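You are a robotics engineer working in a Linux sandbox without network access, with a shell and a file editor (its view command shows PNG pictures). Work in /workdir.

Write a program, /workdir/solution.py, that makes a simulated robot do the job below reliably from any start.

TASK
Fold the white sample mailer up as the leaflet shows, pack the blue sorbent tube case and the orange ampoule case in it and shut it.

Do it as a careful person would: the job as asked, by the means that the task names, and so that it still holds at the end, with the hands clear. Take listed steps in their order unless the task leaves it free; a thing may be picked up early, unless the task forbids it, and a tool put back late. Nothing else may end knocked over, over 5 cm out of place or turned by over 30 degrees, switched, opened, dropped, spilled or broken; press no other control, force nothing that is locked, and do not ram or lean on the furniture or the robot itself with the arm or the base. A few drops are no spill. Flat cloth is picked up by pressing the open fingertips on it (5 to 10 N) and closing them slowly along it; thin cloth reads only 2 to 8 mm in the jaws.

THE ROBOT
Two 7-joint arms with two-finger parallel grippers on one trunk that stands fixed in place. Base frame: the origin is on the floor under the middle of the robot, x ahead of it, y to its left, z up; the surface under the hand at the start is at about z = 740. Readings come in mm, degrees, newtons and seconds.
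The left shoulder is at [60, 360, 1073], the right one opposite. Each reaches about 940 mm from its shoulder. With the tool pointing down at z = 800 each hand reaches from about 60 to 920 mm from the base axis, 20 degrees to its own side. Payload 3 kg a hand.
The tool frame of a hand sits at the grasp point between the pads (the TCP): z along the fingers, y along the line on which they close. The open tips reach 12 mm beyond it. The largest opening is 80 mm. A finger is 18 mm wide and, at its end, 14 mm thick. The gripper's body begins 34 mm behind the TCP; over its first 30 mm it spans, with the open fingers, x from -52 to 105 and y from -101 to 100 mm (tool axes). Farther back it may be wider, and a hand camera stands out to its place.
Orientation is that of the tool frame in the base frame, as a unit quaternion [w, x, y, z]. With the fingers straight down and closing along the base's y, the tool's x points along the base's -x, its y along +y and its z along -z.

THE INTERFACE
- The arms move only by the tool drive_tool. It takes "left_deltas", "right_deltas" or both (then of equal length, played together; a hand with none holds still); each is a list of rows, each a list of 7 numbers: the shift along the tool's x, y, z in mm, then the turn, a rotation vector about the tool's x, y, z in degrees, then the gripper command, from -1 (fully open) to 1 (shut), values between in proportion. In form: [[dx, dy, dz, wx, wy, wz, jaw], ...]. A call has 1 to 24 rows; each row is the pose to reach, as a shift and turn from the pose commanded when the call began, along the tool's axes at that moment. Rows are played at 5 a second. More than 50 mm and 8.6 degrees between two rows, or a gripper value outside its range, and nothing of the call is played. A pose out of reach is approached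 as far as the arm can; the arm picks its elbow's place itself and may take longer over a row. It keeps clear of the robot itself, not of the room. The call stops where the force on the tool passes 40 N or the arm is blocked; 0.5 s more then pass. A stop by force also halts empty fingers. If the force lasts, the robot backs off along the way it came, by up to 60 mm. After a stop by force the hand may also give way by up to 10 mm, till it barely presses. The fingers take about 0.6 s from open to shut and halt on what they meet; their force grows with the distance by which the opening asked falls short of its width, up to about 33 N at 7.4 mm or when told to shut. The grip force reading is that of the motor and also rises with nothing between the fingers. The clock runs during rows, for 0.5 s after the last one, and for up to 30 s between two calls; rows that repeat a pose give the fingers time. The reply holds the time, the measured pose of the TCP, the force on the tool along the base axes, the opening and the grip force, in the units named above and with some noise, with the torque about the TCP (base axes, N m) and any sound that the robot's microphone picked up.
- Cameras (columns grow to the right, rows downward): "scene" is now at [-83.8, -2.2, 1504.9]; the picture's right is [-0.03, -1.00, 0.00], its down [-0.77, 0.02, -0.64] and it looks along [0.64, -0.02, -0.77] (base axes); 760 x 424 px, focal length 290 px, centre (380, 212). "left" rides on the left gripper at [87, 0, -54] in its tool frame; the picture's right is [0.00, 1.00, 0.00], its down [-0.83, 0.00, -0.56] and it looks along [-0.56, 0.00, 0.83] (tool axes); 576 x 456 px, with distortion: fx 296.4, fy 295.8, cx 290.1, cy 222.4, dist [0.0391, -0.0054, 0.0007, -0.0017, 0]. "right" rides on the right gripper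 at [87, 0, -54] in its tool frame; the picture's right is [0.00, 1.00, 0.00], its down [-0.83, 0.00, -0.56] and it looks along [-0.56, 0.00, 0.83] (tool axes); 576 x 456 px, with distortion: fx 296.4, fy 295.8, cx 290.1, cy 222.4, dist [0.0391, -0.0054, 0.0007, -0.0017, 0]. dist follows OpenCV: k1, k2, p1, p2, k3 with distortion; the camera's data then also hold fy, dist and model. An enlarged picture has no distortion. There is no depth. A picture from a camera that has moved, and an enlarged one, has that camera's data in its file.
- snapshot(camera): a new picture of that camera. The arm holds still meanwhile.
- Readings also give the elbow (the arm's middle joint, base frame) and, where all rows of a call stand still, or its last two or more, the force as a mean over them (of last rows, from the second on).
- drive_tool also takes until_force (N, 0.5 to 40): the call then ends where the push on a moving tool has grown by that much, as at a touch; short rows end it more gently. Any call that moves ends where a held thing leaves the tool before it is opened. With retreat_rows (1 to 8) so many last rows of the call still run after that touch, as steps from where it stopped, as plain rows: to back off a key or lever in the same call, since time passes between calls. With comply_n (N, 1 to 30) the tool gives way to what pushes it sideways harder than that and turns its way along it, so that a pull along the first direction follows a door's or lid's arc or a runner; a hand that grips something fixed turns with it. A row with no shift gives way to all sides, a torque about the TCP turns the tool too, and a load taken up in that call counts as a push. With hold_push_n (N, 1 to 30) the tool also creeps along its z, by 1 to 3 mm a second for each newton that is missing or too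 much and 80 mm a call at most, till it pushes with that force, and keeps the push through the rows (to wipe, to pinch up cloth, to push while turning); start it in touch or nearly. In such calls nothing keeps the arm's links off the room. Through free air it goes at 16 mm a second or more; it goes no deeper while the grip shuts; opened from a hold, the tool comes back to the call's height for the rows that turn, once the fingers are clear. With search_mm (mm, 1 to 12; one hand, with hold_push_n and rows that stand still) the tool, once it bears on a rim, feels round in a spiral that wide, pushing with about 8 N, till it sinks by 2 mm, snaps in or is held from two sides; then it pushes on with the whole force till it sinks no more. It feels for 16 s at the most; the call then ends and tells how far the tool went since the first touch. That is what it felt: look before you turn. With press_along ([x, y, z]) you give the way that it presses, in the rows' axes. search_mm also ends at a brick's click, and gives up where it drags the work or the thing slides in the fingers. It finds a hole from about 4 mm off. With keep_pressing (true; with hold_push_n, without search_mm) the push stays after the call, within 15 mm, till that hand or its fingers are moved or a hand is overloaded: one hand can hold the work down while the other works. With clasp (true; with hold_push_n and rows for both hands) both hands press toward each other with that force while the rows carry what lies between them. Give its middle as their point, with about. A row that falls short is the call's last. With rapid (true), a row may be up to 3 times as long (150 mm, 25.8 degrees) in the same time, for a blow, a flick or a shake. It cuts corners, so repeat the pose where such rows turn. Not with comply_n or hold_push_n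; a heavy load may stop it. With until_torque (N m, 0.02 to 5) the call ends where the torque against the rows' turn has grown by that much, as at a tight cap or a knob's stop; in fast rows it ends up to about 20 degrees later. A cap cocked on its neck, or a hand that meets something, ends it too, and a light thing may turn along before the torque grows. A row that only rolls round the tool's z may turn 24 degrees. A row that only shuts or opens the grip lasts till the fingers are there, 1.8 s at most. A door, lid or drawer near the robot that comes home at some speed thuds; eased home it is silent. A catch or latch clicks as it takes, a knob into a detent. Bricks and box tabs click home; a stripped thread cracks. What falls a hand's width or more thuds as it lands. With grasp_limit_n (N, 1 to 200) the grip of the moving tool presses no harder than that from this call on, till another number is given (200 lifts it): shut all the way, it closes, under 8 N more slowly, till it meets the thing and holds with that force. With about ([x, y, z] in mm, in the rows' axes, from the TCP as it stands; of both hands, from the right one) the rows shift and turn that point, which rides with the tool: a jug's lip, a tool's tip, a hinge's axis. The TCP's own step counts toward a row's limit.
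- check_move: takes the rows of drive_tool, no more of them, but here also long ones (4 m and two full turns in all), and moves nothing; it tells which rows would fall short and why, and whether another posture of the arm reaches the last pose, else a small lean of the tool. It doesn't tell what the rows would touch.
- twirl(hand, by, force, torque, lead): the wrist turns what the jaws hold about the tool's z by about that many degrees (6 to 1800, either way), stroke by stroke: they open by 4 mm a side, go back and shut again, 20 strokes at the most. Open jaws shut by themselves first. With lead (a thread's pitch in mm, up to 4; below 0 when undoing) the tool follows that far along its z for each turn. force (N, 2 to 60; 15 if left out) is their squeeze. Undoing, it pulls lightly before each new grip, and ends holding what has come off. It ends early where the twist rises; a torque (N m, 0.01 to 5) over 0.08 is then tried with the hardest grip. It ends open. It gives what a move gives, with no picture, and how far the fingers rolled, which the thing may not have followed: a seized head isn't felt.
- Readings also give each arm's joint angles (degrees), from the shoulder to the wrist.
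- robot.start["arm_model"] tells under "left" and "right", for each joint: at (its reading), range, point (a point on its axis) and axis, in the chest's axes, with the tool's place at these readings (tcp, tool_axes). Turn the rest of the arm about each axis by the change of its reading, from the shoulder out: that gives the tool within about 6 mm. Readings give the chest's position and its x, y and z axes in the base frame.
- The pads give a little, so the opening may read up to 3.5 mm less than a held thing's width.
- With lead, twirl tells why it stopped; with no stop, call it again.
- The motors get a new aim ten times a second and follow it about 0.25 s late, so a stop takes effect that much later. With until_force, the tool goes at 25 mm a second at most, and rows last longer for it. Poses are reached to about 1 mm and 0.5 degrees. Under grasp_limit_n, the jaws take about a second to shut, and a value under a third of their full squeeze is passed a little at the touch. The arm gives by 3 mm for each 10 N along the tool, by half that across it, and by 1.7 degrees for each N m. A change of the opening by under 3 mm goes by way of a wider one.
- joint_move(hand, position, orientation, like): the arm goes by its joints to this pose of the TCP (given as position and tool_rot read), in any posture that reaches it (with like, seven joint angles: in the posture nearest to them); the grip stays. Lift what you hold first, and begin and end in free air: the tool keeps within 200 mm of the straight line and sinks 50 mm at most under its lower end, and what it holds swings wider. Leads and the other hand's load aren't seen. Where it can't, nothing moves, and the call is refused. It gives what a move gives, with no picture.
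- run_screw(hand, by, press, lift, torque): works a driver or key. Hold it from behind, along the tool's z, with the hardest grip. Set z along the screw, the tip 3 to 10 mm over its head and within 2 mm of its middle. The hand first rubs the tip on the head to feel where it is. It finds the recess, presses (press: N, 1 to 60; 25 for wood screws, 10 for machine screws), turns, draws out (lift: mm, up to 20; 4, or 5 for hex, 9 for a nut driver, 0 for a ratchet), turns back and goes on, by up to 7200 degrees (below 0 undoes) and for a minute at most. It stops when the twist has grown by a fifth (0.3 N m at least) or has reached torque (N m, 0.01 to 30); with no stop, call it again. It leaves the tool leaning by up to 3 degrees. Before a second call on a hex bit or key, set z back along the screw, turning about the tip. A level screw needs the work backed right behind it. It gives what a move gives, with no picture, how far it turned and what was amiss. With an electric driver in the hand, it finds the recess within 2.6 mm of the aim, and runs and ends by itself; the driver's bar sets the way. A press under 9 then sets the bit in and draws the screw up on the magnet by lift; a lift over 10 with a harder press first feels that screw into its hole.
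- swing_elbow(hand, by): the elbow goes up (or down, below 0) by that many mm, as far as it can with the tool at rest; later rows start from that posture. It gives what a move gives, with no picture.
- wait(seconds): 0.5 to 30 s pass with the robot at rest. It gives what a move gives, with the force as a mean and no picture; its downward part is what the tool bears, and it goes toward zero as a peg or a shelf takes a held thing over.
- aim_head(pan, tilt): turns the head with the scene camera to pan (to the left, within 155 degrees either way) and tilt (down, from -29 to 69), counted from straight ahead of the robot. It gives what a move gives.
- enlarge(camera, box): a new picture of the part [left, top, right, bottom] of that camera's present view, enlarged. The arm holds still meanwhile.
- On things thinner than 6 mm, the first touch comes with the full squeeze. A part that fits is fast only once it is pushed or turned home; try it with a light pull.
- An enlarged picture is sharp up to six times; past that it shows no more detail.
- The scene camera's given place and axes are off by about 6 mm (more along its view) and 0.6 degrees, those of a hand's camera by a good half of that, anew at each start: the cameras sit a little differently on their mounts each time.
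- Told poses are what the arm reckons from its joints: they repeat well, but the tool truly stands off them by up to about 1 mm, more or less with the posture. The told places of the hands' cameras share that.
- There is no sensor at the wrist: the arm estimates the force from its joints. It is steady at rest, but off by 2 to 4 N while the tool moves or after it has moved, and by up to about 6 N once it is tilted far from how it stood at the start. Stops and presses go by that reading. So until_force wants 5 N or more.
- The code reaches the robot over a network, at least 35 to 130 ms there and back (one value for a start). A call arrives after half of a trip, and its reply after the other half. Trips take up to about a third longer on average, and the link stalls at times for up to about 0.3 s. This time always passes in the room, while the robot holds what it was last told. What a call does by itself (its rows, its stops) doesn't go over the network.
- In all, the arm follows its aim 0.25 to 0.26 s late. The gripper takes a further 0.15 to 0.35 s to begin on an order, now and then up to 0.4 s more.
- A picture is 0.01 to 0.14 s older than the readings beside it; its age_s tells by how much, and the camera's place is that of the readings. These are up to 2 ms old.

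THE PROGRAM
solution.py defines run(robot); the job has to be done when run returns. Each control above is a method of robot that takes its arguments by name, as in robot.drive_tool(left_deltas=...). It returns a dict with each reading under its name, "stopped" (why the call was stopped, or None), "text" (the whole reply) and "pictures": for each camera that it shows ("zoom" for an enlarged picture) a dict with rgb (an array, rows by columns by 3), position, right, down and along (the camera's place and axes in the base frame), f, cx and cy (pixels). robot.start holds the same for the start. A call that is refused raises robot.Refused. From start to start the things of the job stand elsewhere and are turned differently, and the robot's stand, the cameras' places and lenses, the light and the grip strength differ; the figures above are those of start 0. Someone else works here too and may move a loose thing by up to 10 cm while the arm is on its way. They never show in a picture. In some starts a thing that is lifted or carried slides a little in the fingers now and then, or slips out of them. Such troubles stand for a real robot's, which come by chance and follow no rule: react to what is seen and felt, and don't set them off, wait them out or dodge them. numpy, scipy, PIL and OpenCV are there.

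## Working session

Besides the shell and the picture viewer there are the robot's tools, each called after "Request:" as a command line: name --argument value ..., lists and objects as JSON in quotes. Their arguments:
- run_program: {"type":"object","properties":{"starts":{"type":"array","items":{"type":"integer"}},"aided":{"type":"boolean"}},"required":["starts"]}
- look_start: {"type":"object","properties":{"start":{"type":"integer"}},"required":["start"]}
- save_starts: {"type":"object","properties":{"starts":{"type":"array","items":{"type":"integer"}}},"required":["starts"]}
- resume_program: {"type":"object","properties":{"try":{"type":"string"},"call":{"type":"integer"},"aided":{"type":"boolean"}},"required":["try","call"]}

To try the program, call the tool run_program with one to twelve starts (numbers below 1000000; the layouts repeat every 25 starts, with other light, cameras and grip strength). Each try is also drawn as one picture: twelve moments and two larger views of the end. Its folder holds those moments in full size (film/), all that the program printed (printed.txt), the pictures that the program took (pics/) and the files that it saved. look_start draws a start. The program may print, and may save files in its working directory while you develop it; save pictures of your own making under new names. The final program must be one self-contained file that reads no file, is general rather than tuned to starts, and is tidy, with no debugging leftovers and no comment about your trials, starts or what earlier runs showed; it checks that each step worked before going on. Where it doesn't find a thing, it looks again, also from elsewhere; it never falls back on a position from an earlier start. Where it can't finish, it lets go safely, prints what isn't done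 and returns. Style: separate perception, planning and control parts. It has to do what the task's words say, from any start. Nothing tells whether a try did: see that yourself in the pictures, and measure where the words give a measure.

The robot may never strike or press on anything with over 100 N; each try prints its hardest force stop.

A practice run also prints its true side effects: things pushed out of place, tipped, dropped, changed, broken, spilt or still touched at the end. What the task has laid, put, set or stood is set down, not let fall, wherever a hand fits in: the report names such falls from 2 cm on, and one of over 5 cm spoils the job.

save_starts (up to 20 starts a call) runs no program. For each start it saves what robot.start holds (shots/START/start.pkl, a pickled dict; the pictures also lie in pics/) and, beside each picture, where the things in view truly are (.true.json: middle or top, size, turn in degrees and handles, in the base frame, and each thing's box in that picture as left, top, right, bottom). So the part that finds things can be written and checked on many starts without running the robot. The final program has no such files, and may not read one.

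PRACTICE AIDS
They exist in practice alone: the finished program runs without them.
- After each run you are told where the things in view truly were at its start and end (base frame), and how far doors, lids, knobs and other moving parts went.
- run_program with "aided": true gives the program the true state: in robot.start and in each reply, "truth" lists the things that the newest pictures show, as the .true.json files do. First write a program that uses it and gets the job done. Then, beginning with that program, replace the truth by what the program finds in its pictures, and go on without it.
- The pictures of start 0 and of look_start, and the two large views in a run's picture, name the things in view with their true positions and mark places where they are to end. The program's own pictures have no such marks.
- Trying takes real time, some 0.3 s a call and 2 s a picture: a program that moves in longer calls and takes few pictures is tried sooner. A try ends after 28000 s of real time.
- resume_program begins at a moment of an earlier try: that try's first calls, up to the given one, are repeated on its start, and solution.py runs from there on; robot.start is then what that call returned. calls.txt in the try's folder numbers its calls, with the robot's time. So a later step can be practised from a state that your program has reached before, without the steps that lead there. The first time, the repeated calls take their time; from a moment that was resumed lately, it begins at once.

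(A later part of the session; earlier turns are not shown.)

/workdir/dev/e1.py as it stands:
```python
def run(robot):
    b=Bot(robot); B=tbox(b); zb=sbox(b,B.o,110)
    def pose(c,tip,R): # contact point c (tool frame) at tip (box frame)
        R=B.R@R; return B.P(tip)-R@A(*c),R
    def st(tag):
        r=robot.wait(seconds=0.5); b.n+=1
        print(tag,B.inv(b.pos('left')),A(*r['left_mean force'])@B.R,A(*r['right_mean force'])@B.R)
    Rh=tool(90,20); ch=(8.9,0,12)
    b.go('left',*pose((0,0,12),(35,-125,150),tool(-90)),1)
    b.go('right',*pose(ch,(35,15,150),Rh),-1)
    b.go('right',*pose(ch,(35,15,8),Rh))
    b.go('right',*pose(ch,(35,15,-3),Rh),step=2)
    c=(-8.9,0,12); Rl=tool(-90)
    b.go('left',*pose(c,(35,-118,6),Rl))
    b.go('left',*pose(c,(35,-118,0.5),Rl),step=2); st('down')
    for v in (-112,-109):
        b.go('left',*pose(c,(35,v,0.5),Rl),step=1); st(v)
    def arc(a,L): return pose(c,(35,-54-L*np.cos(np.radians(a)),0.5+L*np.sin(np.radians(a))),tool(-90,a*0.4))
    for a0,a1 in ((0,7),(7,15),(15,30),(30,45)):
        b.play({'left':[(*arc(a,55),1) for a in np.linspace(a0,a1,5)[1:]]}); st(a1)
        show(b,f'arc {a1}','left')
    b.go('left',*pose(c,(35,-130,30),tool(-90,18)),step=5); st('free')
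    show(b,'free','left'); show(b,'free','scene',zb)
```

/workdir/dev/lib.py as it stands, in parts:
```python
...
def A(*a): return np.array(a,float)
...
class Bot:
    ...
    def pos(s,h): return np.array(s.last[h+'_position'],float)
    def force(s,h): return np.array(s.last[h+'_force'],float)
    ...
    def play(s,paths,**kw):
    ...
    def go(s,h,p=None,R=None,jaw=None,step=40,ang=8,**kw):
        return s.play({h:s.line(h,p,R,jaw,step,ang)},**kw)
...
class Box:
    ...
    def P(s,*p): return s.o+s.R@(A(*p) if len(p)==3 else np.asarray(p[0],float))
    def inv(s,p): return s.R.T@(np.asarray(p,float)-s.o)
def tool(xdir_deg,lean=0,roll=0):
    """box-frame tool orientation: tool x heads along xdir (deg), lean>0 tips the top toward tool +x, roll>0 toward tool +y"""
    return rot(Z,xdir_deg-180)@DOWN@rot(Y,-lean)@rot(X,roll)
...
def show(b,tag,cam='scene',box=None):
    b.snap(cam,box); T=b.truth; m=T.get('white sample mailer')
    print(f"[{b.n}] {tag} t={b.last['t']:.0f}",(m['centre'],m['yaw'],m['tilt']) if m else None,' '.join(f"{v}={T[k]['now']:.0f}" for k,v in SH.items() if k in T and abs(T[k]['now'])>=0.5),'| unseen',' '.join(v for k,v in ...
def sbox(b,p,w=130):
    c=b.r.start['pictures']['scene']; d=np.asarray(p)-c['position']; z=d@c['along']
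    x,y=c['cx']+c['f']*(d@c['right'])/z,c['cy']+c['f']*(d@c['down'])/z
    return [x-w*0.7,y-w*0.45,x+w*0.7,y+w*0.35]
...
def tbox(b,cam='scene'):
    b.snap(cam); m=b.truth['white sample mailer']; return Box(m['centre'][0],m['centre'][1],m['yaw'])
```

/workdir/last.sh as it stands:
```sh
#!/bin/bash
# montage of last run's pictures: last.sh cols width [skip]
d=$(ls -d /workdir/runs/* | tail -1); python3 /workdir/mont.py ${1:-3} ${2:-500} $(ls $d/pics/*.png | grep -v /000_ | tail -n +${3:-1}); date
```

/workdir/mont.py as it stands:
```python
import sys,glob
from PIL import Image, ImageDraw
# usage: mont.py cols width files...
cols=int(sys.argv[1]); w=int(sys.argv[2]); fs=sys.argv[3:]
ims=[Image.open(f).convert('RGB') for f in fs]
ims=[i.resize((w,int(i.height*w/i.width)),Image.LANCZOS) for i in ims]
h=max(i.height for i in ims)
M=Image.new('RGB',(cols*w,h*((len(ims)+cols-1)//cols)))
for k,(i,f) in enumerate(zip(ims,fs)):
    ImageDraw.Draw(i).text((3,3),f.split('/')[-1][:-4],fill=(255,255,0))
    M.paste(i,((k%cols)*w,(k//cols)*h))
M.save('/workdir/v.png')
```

Request:
run_program --starts '[22]' --aided true

```text
start 22: the program ran to its end; ended at 33 s after 28 calls; force stops 0; side effects: sample mailer is still touched; picture: runs/016_start22/film.png
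truly, at the start (base frame, mm): white sample mailer middle [621.0, -141.0, 741.0], turned -175.0 degrees; blue sorbent tube case middle [659.0, 68.0, 752.0], turned 173.0 degrees; white sample mailer inside top [622.0, -145.0, 743.0], turned -175.0 degrees; orange ampoule case middle [669.0, 151.0, 752.0], turned 173.0 degrees; grey post tray middle [664.0, 109.0, 744.0], turned 173.0 degrees; white sample mailer right back ear middle [515.0, -233.0, 741.0], turned to 0.0 degrees (shut 90.0, open 0.0); white sample mailer back wall middle [629.0, -224.0, 741.0], turned to -0.0 degrees (shut 90.0, open 0.0); white sample mailer front wall middle [614.0, -58.0, 741.0], turned to 0.0 degrees (shut 90.0, open 0.0); white sample mailer right lid wing middle [533.0, -315.0, 741.0], turned to 0.0 degrees (shut 90.0, open 0.0); white sample mailer lid middle [636.0, -306.0, 741.0], turned to -0.0 degrees (shut 90.0, open 0.0); white sample mailer right front ear middle [501.0, -69.0, 741.0], turned to -0.0 degrees (shut 90.0, open 0.0); white sample mailer right outer wall middle [499.0, -152.0, 741.0], turned to -0.0 degrees (shut 90.0, open 0.0); white sample mailer right wall top middle [466.0, -155.0, 741.0], turned to 0.0 degrees (shut 90.0, open 0.0); white sample mailer right inner wall middle [434.0, -158.0, 741.0], turned to 0.0 degrees (shut 90.0, open 0.0); white sample mailer tuck flap middle [643.0, -384.0, 741.0], turned to -0.0 degrees (shut 90.0, open 0.0); white sample mailer left front ear middle [727.0, -49.0, 741.0], turned to -0.0 degrees (shut 90.0, open 0.0)
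truly, at the end (base frame, mm): white sample mailer middle [623.0, -143.0, 741.0], turned -175.0 degrees; blue sorbent tube case middle [659.0, 68.0, 752.0], turned 173.0 degrees; white sample mailer inside top [623.0, -147.0, 743.0], turned -175.0 degrees; orange ampoule case middle [669.0, 151.0, 752.0], turned 173.0 degrees; white sample mailer front wall middle [616.0, -60.0, 742.0], turned to 0.0 degrees (shut 90.0, open 0.0); white sample mailer back wall middle [630.0, -226.0, 741.0], turned to 0.0 degrees (shut 90.0, open 0.0); white sample mailer right outer wall middle [500.0, -153.0, 742.0], turned to 0.0 degrees (shut 90.0, open 0.0); white sample mailer right front ear middle [503.0, -71.0, 742.0], turned to 0.0 degrees (shut 90.0, open 0.0); white sample mailer right back ear middle [517.0, -234.0, 742.0], turned to 0.0 degrees (shut 90.0, open 0.0); white sample mailer right wall top middle [467.0, -156.0, 742.0], turned to -0.0 degrees (shut 90.0, open 0.0); grey post tray middle [664.0, 109.0, 744.0], turned 173.0 degrees; white sample mailer right inner wall middle [435.0, -159.0, 742.0], turned to -0.0 degrees (shut 90.0, open 0.0); white sample mailer left outer wall middle [745.0, -132.0, 741.0], turned to 0.0 degrees (shut 90.0, open 0.0); white sample mailer lid middle [637.0, -307.0, 742.0], turned to -0.0 degrees (shut 90.0, open 0.0); white sample mailer left back ear middle [743.0, -215.0, 742.0], turned to 0.0 degrees (shut 90.0, open 0.0); white sample mailer left front ear middle [729.0, -51.0, 742.0], turned to -0.0 degrees (shut 90.0, open 0.0)
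truly, parts that move: white sample mailer right back ear turns from 90 (shut) to 0 (open) degrees: 0 at the start, 0 to 0 on the way, 0 at the end; white sample mailer back wall turns from 90 (shut) to 0 (open) degrees: -0 at the start, -0 to -0 on the way, 0 at the end; white sample mailer front wall turns from 90 (shut) to 0 (open) degrees: 0 at the start, 0 to 10.5 on the way, 0 at the end; white sample mailer right lid wing turns from 90 (shut) to 0 (open) degrees: 0 at the start, 0 to 0 on the way, 0 at the end; white sample mailer lid turns from 90 (shut) to 0 (open) degrees: -0 at the start, -0 to -0 on the way, -0 at the end; white sample mailer right front ear turns from 90 (shut) to 0 (open) degrees: -0 at the start, -0 to -0 on the way, 0 at the end; white sample mailer right outer wall turns from 90 (shut) to 0 (open) degrees: -0 at the start, -0 to -0 on the way, 0 at the end; white sample mailer right wall top turns from 90 (shut) to 0 (open) degrees: 0 at the start, 0 to 0 on the way, -0 at the end
down [  35.1 -126.8   12.7] [-0.1 -0.7  1.1] [ 4.   1.1 15. ]
-112 [  35.2 -121.9   12.3] [-0.5 -1.9  0.3] [ 3.4  1.3 14.5]
-109 [  34.3 -121.    12.5] [-1.6 -7.   1.5] [ 2.2  2.4 14. ]
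7 [  34.6 -120.7   17.2] [-1.6 -3.5 -1.7] [ 2.   1.7 13.9]
[15] arc 7 t=20 ([622.0, -142.0, 741.0], -175.0, 0) F=5 | unseen T lt li lw rw
15 [  34.8 -119.9   24.9] [-0.5  0.3 -0.3] [ 1.6  2.6 14.3]
[18] arc 15 t=23 ([623.0, -143.0, 741.0], -175.0, 0)  | unseen T lt li lw rw
30 [  35.2 -113.2   38. ] [-0.4  1.5  1.2] [ 0.7  3.4 14.1]
[21] arc 30 t=25 ([623.0, -143.0, 741.0], -175.0, 0)  | unseen T lt li lw rw
45 [  35.1 -104.6   48.4] [ 0.6 -0.1  1.3] [ 0.9  3.2 13.7]
[24] arc 45 t=28 ([623.0, -143.0, 741.0], -175.0, 0)  | unseen T lt li lw
free [  35.1 -142.2   38.4] [0.4 3.  0.4] [ 1.1  3.2 13.1]
[27] free t=32 ([623.0, -143.0, 741.0], -175.0, 0)  | unseen T lt li lw rw
[28] free t=32 ([623.0, -143.0, 741.0], -175.0, 0)  | unseen T lt li lw rw
```

```bash
cd /workdir; ./last.sh 3 500 2
```

```text
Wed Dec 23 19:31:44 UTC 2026
```

View /workdir/v.png

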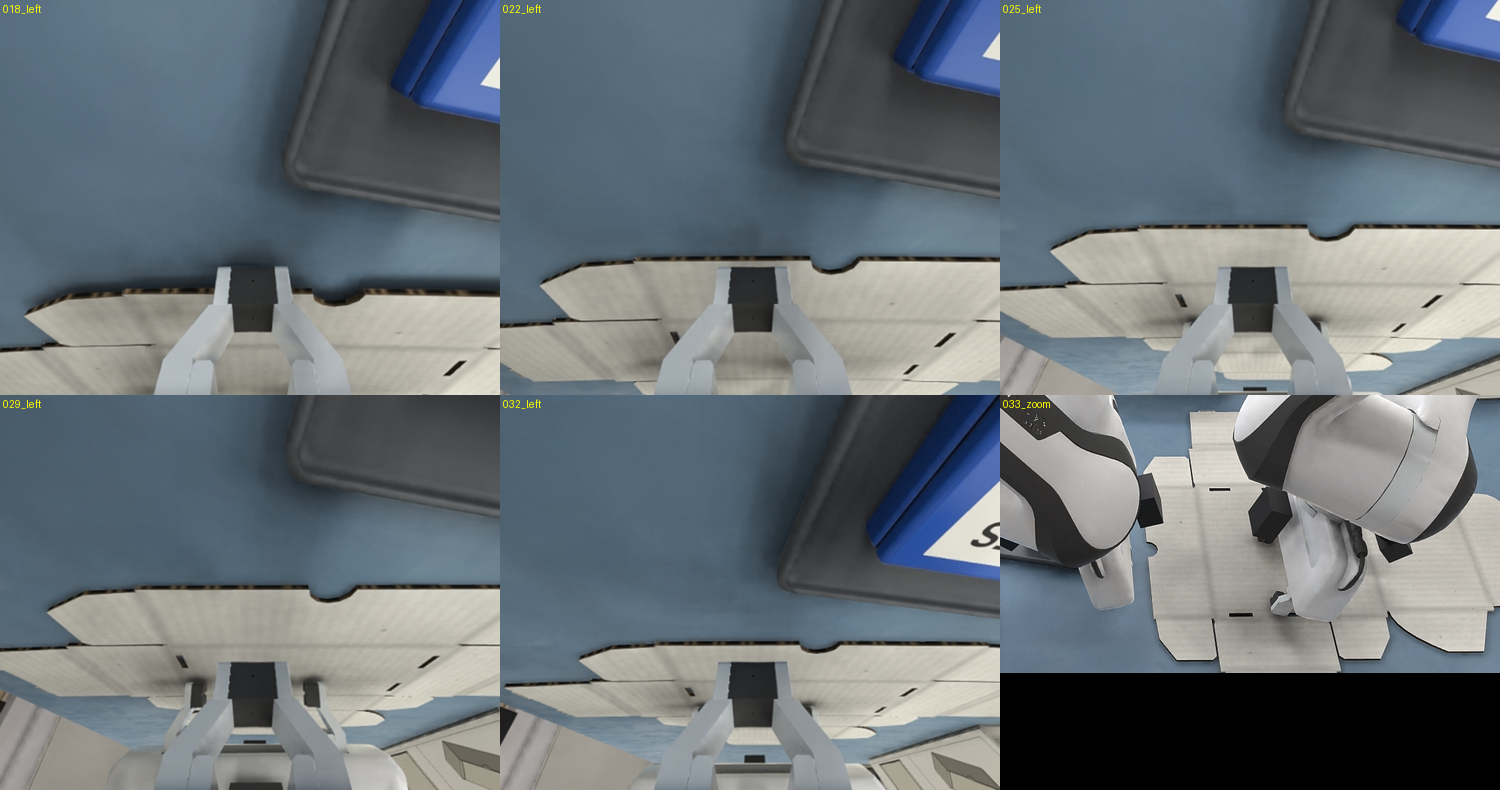

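```bash
cd /workdir; python3 - <<'E'
s=open('dev/e1.py').read()
i=s.index("    for v in (-112,-109)")
s=s[:i]+'''    def arc(a,L): return pose(c,(35,-54-L*np.cos(np.radians(a)),0.5+L*np.sin(np.radians(a))),tool(-90,min(a*0.4,40)))
    Lf=lambda a: np.interp(a,[0,15,30,60,90],[53.5,51.5,51.5,51,48])
    b.play({'left':[(*arc(0,L),1) for L in (61,58,56,54)]+[(*arc(a,Lf(a)),1) for a in np.linspace(0,30,11)]}); st(30); show(b,'30','left')
    def to(a0,a1,L=None):
        b.play({'left':[(*arc(a,L or Lf(a)),1) for a in np.linspace(a0,a1,5)[1:]]}); st(a1); show(b,f'arc {a1}','left')
    for a0,a1 in ((30,45),(45,60),(60,75),(75,90)): to(a0,a1)
    for a0,a1 in ((90,80),(80,70),(70,55),(55,35)): to(a0,a1,48)
    show(b,'free','scene',zb)
'''
open('dev/e1.py','w').write(s)
E
cat dev/lib.py dev/e1.py > solution.py
```

```text
(no output)
```

Request:
run_program --starts '[22]' --aided true

```text
start 22: the program ran to its end; ended at 39 s after 36 calls; force stops 1, the hardest at 40 N; side effects: none; picture: runs/017_start22/film.png
truly, at the start (base frame, mm): white sample mailer middle [621.0, -141.0, 741.0], turned -175.0 degrees; blue sorbent tube case middle [659.0, 68.0, 752.0], turned 173.0 degrees; white sample mailer inside top [622.0, -145.0, 743.0], turned -175.0 degrees; orange ampoule case middle [669.0, 151.0, 752.0], turned 173.0 degrees; grey post tray middle [664.0, 109.0, 744.0], turned 173.0 degrees; white sample mailer right back ear middle [515.0, -233.0, 741.0], turned to 0.0 degrees (shut 90.0, open 0.0); white sample mailer back wall middle [629.0, -224.0, 741.0], turned to -0.0 degrees (shut 90.0, open 0.0); white sample mailer front wall middle [614.0, -58.0, 741.0], turned to 0.0 degrees (shut 90.0, open 0.0); white sample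 mailer right lid wing middle [533.0, -315.0, 741.0], turned to 0.0 degrees (shut 90.0, open 0.0); white sample mailer lid middle [636.0, -306.0, 741.0], turned to -0.0 degrees (shut 90.0, open 0.0); white sample mailer right front ear middle [501.0, -69.0, 741.0], turned to -0.0 degrees (shut 90.0, open 0.0); white sample mailer right outer wall middle [499.0, -152.0, 741.0], turned to -0.0 degrees (shut 90.0, open 0.0); white sample mailer right wall top middle [466.0, -155.0, 741.0], turned to 0.0 degrees (shut 90.0, open 0.0); white sample mailer right inner wall middle [434.0, -158.0, 741.0], turned to 0.0 degrees (shut 90.0, open 0.0); white sample mailer tuck flap middle [643.0, -384.0, 741.0], turned to -0.0 degrees (shut 90.0, open 0.0); white sample mailer left front ear middle [727.0, -49.0, 741.0], turned to -0.0 degrees (shut 90.0, open 0.0)
truly, at the end (base frame, mm): white sample mailer middle [624.0, -145.0, 741.0], turned -175.0 degrees; blue sorbent tube case middle [659.0, 68.0, 752.0], turned 173.0 degrees; white sample mailer inside top [624.0, -149.0, 743.0], turned -175.0 degrees; orange ampoule case middle [669.0, 151.0, 752.0], turned 173.0 degrees; white sample mailer front wall middle [617.0, -63.0, 742.0], turned to 1.2 degrees (shut 90.0, open 0.0); white sample mailer back wall middle [631.0, -229.0, 742.0], turned to 0.0 degrees (shut 90.0, open 0.0); white sample mailer right front ear middle [503.0, -73.0, 742.0], turned to 0.0 degrees (shut 90.0, open 0.0); white sample mailer right outer wall middle [501.0, -156.0, 742.0], turned to 0.1 degrees (shut 90.0, open 0.0); white sample mailer right back ear middle [517.0, -237.0, 742.0], turned to 0.0 degrees (shut 90.0, open 0.0); white sample mailer right wall top middle [468.0, -159.0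, 742.0], turned to 0.0 degrees (shut 90.0, open 0.0); white sample mailer right inner wall middle [436.0, -161.0, 742.0], turned to 0.0 degrees (shut 90.0, open 0.0); white sample mailer left front ear middle [730.0, -54.0, 742.0], turned to 0.0 degrees (shut 90.0, open 0.0); white sample mailer left outer wall middle [746.0, -135.0, 742.0], turned to 0.0 degrees (shut 90.0, open 0.0); white sample mailer lid middle [638.0, -310.0, 742.0], turned to -0.0 degrees (shut 90.0, open 0.0); white sample mailer left back ear middle [744.0, -218.0, 742.0], turned to 0.0 degrees (shut 90.0, open 0.0); white sample mailer right lid wing middle [535.0, -320.0, 742.0], turned to 0.0 degrees (shut 90.0, open 0.0)
truly, parts that move: white sample mailer right back ear turns from 90 (shut) to 0 (open) degrees: 0 at the start, 0 to 0 on the way, 0 at the end; white sample mailer back wall turns from 90 (shut) to 0 (open) degrees: -0 at the start, -0 to -0 on the way, 0 at the end; white sample mailer front wall turns from 90 (shut) to 0 (open) degrees: 0 at the start, 0 to 1.2 on the way, 1.2 at the end; white sample mailer right lid wing turns from 90 (shut) to 0 (open) degrees: 0 at the start, 0 to 0 on the way, 0 at the end; white sample mailer lid turns from 90 (shut) to 0 (open) degrees: -0 at the start, -0 to -0 on the way, -0 at the end; white sample mailer right front ear turns from 90 (shut) to 0 (open) degrees: -0 at the start, -0 to -0 on the way, 0 at the end; white sample mailer right outer wall turns from 90 (shut) to 0 (open) degrees: -0 at the start, -0 to 0.1 on the way, 0.1 at the end; white sample mailer right wall top turns from 90 (shut) to 0 (open) degrees: 0 at the start, 0 to 0 on the way, 0 at the end
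down [  35.7 -126.8   12.4] [ 0.9 -0.2  1.1] [ 3.7  0.9 15.1]
   > 9 stopped in row 15 (right hand): the force on the tool passed its limit at 40 N (the readings are from after the stop); the commanded pose is now the measured one
30 [  33.8 -116.1   30.7] [-0.1  1.8  0.1] [-0.4  0.5  0.3]
[11] 30 t=17 ([623.0, -146.0, 741.0], -175.0, 0) F=1 | unseen T lt li lw rw
45 [  34.7 -102.    45.9] [-0.9  2.3  0.2] [-0.8 -0.2 -0. ]
[14] arc 45 t=20 ([623.0, -146.0, 741.0], -175.0, 0) F=1 | unseen T lt li lw
60 [ 34.5 -92.3  52.5] [0.1 1.1 0.8] [-0.7 -0.2  1.4]
[17] arc 60 t=22 ([624.0, -146.0, 741.0], -175.0, 0) F=1 | unseen T lt li lw
75 [ 34.6 -81.1  54.9] [-0.6  1.7  1.4] [-1.4  0.8  0.3]
[20] arc 75 t=25 ([624.0, -145.0, 741.0], -175.0, 0) F=1 | unseen T lt li lw
90 [ 34.  -67.9  53.9] [1.7 1.  1.6] [-1.4  0.9  0.1]
[23] arc 90 t=27 ([624.0, -146.0, 741.0], -175.0, 0) F=1 | unseen T lt li lw
80 [ 34.7 -76.2  53.6] [-0.2  1.5  1.1] [-1.3 -0.2 -0.3]
[26] arc 80 t=30 ([624.0, -145.0, 741.0], -175.0, 0) F=1 | unseen T lt li lw
70 [ 34.8 -83.8  52.7] [2.  2.5 1.7] [-1.7 -0.3  0.1]
[29] arc 70 t=33 ([624.0, -146.0, 741.0], -175.0, 0) F=1 | unseen T lt li lw
55 [ 34.2 -94.1  48.2] [-0.   1.2 -1.3] [-0.8 -0.3 -0.5]
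[32] arc 55 t=35 ([624.0, -145.0, 741.0], -175.0, 0) F=1 | unseen T lt li lw
35 [  34.2 -105.1   38.1] [0.9 1.4 1.2] [-1.3  0.5  0.5]
[35] arc 35 t=38 ([624.0, -145.0, 741.0], -175.0, 0) F=1 | unseen T lt li lw
[36] free t=38 ([624.0, -145.0, 741.0], -175.0, 0) F=1 | unseen T lt li lw
```

```bash
cd /workdir; ./last.sh 5 350 2
```

```text
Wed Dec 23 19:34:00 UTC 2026
```

View /workdir/v.png

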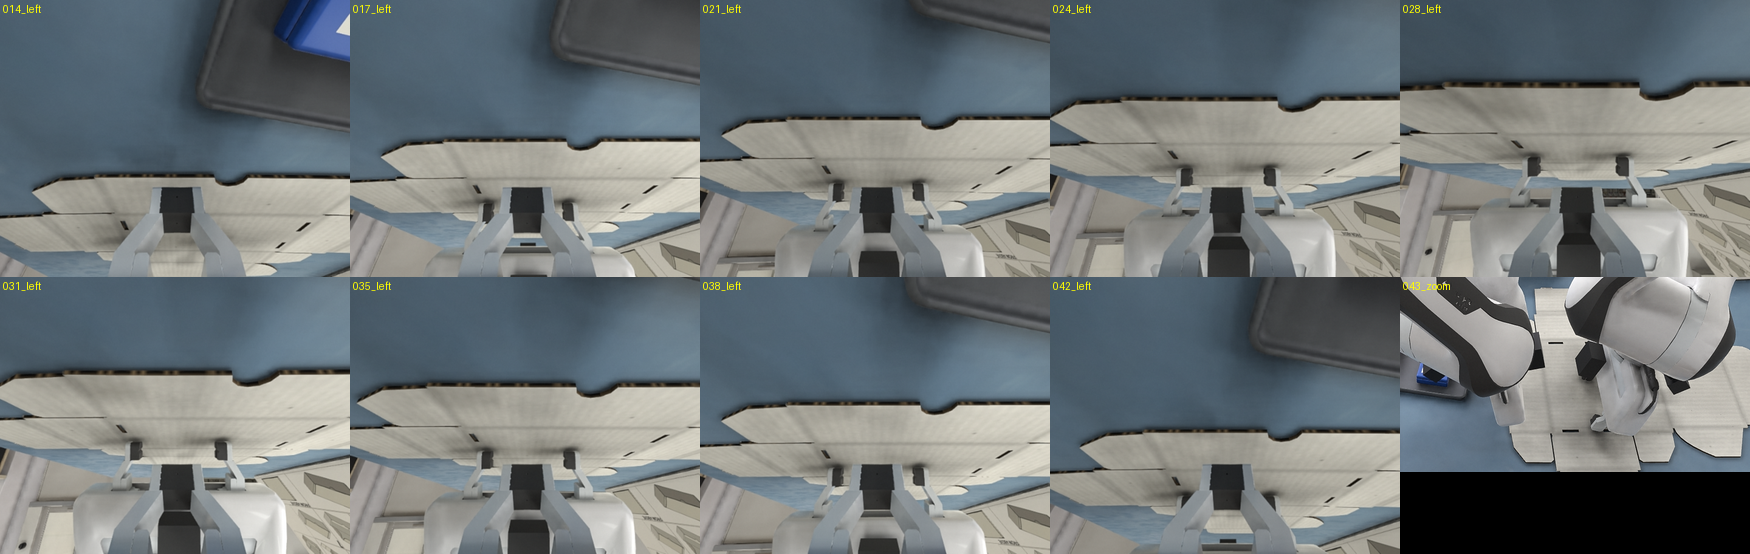

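```bash
cd /workdir; cat > dev/e1.py <<'E'
def run(robot):
    b=Bot(robot); B=tbox(b); zb=sbox(b,B.P(0,80,30),120)
    def pose(c,tip,R): # contact point c (tool frame) at tip (box frame)
        R=B.R@R; return B.P(tip)-R@A(*c),R
    def st(tag):
        print(tag,B.inv(b.pos('right')),b.force('right')@B.R,b.force('left')@B.R)
    Rh=tool(-90,15); ch=(8.9,0,12)
    b.go('right',*pose((0,0,12),(0,280,150),tool(90)),1)
    b.go('left',*pose(ch,(0,5,150),Rh),-1)
    b.go('left',*pose(ch,(0,5,8),Rh))
    b.go('left',*pose(ch,(0,5,-3),Rh),step=2)
    c=(-8.9,0,12); Rl=tool(90)
    b.go('right',*pose(c,(0,276,6),Rl))
    b.go('right',*pose(c,(0,276,0),Rl),step=2); st('down')
    def arc(a,L): return pose(c,(0,54+L*np.cos(np.radians(a)),L*np.sin(np.radians(a))),tool(90,min(a*0.4,40)))
    Lf=lambda a: np.interp(a,[0,15,35,90],[212.5,211,208.5,207.5])
    b.play({'right':[(*arc(0,L),1) for L in (218,215,213)]+[(*arc(a,Lf(a)),1) for a in (0,1,2,4,7,10,14,18,22,26,30,35,40)]}); st(40); show(b,'40','scene',zb)
    def to(a0,a1,L=None):
        b.play({'right':[(*arc(a,L or Lf(a)),1) for a in np.linspace(a0,a1,5)[1:]]}); st(a1); show(b,f'arc {a1}','scene',zb)
    for a0,a1 in ((40,60),(60,80)): to(a0,a1)
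    to(80,65,210); to(65,50,230)
    st('free')
    for k in range(3):
        robot.wait(seconds=10); show(b,'free','scene',zb)
E
cat dev/lib.py dev/e1.py > solution.py
```

```text
(no output)
```

Request:
run_program --starts '[22]' --aided true

```text
start 22: the program ran to its end; ended at 54 s after 23 calls; force stops 0; side effects: sample mailer is still touched; picture: runs/018_start22/film.png
truly, at the start (base frame, mm): white sample mailer middle [621.0, -141.0, 741.0], turned -175.0 degrees; blue sorbent tube case middle [659.0, 68.0, 752.0], turned 173.0 degrees; white sample mailer inside top [622.0, -145.0, 743.0], turned -175.0 degrees; orange ampoule case middle [669.0, 151.0, 752.0], turned 173.0 degrees; grey post tray middle [664.0, 109.0, 744.0], turned 173.0 degrees; white sample mailer right back ear middle [515.0, -233.0, 741.0], turned to 0.0 degrees (shut 90.0, open 0.0); white sample mailer back wall middle [629.0, -224.0, 741.0], turned to -0.0 degrees (shut 90.0, open 0.0); white sample mailer front wall middle [614.0, -58.0, 741.0], turned to 0.0 degrees (shut 90.0, open 0.0); white sample mailer right lid wing middle [533.0, -315.0, 741.0], turned to 0.0 degrees (shut 90.0, open 0.0); white sample mailer lid middle [636.0, -306.0, 741.0], turned to -0.0 degrees (shut 90.0, open 0.0); white sample mailer right front ear middle [501.0, -69.0, 741.0], turned to -0.0 degrees (shut 90.0, open 0.0); white sample mailer right outer wall middle [499.0, -152.0, 741.0], turned to -0.0 degrees (shut 90.0, open 0.0); white sample mailer right wall top middle [466.0, -155.0, 741.0], turned to 0.0 degrees (shut 90.0, open 0.0); white sample mailer right inner wall middle [434.0, -158.0, 741.0], turned to 0.0 degrees (shut 90.0,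 open 0.0); white sample mailer tuck flap middle [643.0, -384.0, 741.0], turned to -0.0 degrees (shut 90.0, open 0.0); white sample mailer left front ear middle [727.0, -49.0, 741.0], turned to -0.0 degrees (shut 90.0, open 0.0)
truly, at the end (base frame, mm): white sample mailer middle [622.0, -140.0, 741.0], turned -175.0 degrees; blue sorbent tube case middle [659.0, 68.0, 752.0], turned 173.0 degrees; white sample mailer inside top [622.0, -144.0, 743.0], turned -175.0 degrees; orange ampoule case middle [669.0, 151.0, 752.0], turned 173.0 degrees; white sample mailer back wall middle [630.0, -223.0, 741.0], turned to 0.0 degrees (shut 90.0, open 0.0); white sample mailer front wall middle [614.0, -57.0, 742.0], turned to 0.1 degrees (shut 90.0, open 0.0); white sample mailer right outer wall middle [499.0, -151.0, 741.0], turned to 0.0 degrees (shut 90.0, open 0.0); white sample mailer left outer wall middle [744.0, -129.0, 741.0], turned to 0.0 degrees (shut 90.0, open 0.0); white sample mailer right back ear middle [516.0, -232.0, 742.0], turned to 0.0 degrees (shut 90.0, open 0.0); white sample mailer left back ear middle [743.0, -211.0, 742.0], turned to 0.0 degrees (shut 90.0, open 0.0); white sample mailer right front ear middle [501.0, -68.0, 742.0], turned to 0.0 degrees (shut 90.0, open 0.0); white sample mailer left front ear middle [728.0, -48.0, 742.0], turned to 0.0 degrees (shut 90.0, open 0.0); white sample mailer lid middle [637.0, -305.0, 747.0], turned to 5.5 degrees (shut 90.0, open 0.0); white sample mailer right wall top middle [467.0, -154.0, 742.0], turned to -0.0 degrees (shut 90.0, open 0.0); white sample mailer left wall top middle [777.0, -126.0, 742.0], turned to -0.0 degrees (shut 90.0, open 0.0); white sample mailer tuck flap middle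 [644.0, -382.0, 754.0], turned to 0.3 degrees (shut 90.0, open 0.0)
truly, parts that move: white sample mailer right back ear turns from 90 (shut) to 0 (open) degrees: 0 at the start, 0 to 0 on the way, 0 at the end; white sample mailer back wall turns from 90 (shut) to 0 (open) degrees: -0 at the start, -0 to -0 on the way, 0 at the end; white sample mailer front wall turns from 90 (shut) to 0 (open) degrees: 0 at the start, 0 to 0.1 on the way, 0.1 at the end; white sample mailer right lid wing turns from 90 (shut) to 0 (open) degrees: 0 at the start, 0 to 0 on the way, -0 at the end; white sample mailer lid turns from 90 (shut) to 0 (open) degrees: -0 at the start, -0 to 5.5 on the way, 5.5 at the end; white sample mailer right front ear turns from 90 (shut) to 0 (open) degrees: -0 at the start, -0 to -0 on the way, 0 at the end; white sample mailer right outer wall turns from 90 (shut) to 0 (open) degrees: -0 at the start, -0 to -0 on the way, 0 at the end; white sample mailer right wall top turns from 90 (shut) to 0 (open) degrees: 0 at the start, 0 to 0 on the way, -0 at the end
down [  0.1 285.4  12.3] [-0.6  0.6  0.8] [1.9 0.7 9.2]
40 [  0.5 225.4 143.5] [-2.3  0.6 -0.5] [ 2.1 -2.7 11. ]
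[9] 40 t=16 ([622.0, -139.0, 741.0], -175.0, 0) L=6 | unseen li ri lw rw
60 [  0.6 171.  188.5] [-0.9  0.2  0. ] [ 3.1 -3.8 11.5]
[11] arc 60 t=17 ([622.0, -140.0, 741.0], -175.0, 0) L=6 | unseen T li ri lw
80 [  0.3 104.7 210.3] [-1.6  1.  -1. ] [ 1.3 -3.  10.3]
[13] arc 80 t=19 ([622.0, -140.0, 741.0], -175.0, 0) L=6 | unseen T li ri lw
65 [  0.2 156.3 197.5] [-1.2 -1.4  1.3] [ 1.  -2.8 10.6]
[15] arc 65 t=20 ([622.0, -140.0, 741.0], -175.0, 0) L=6 | unseen T li ri lw
50 [ -0.1 214.9 185. ] [-0.6 -2.5  1.2] [ 0.4 -1.9 10.3]
[17] arc 50 t=22 ([622.0, -140.0, 741.0], -175.0, 0) L=6 | unseen li ri lw rw
free [ -0.1 214.9 185. ] [-0.6 -2.5  1.2] [ 0.4 -1.9 10.3]
[18] free t=22 ([622.0, -140.0, 741.0], -175.0, 0) L=6 | unseen li ri lw rw
[19] free t=22 ([622.0, -140.0, 741.0], -175.0, 0) L=6 | unseen li ri lw rw
[20] free t=22 ([622.0, -140.0, 741.0], -175.0, 0) L=6 | unseen li ri lw rw
```

```bash
cd /workdir; ./last.sh 3 500 2
```

```text
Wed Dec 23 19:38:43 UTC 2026
```

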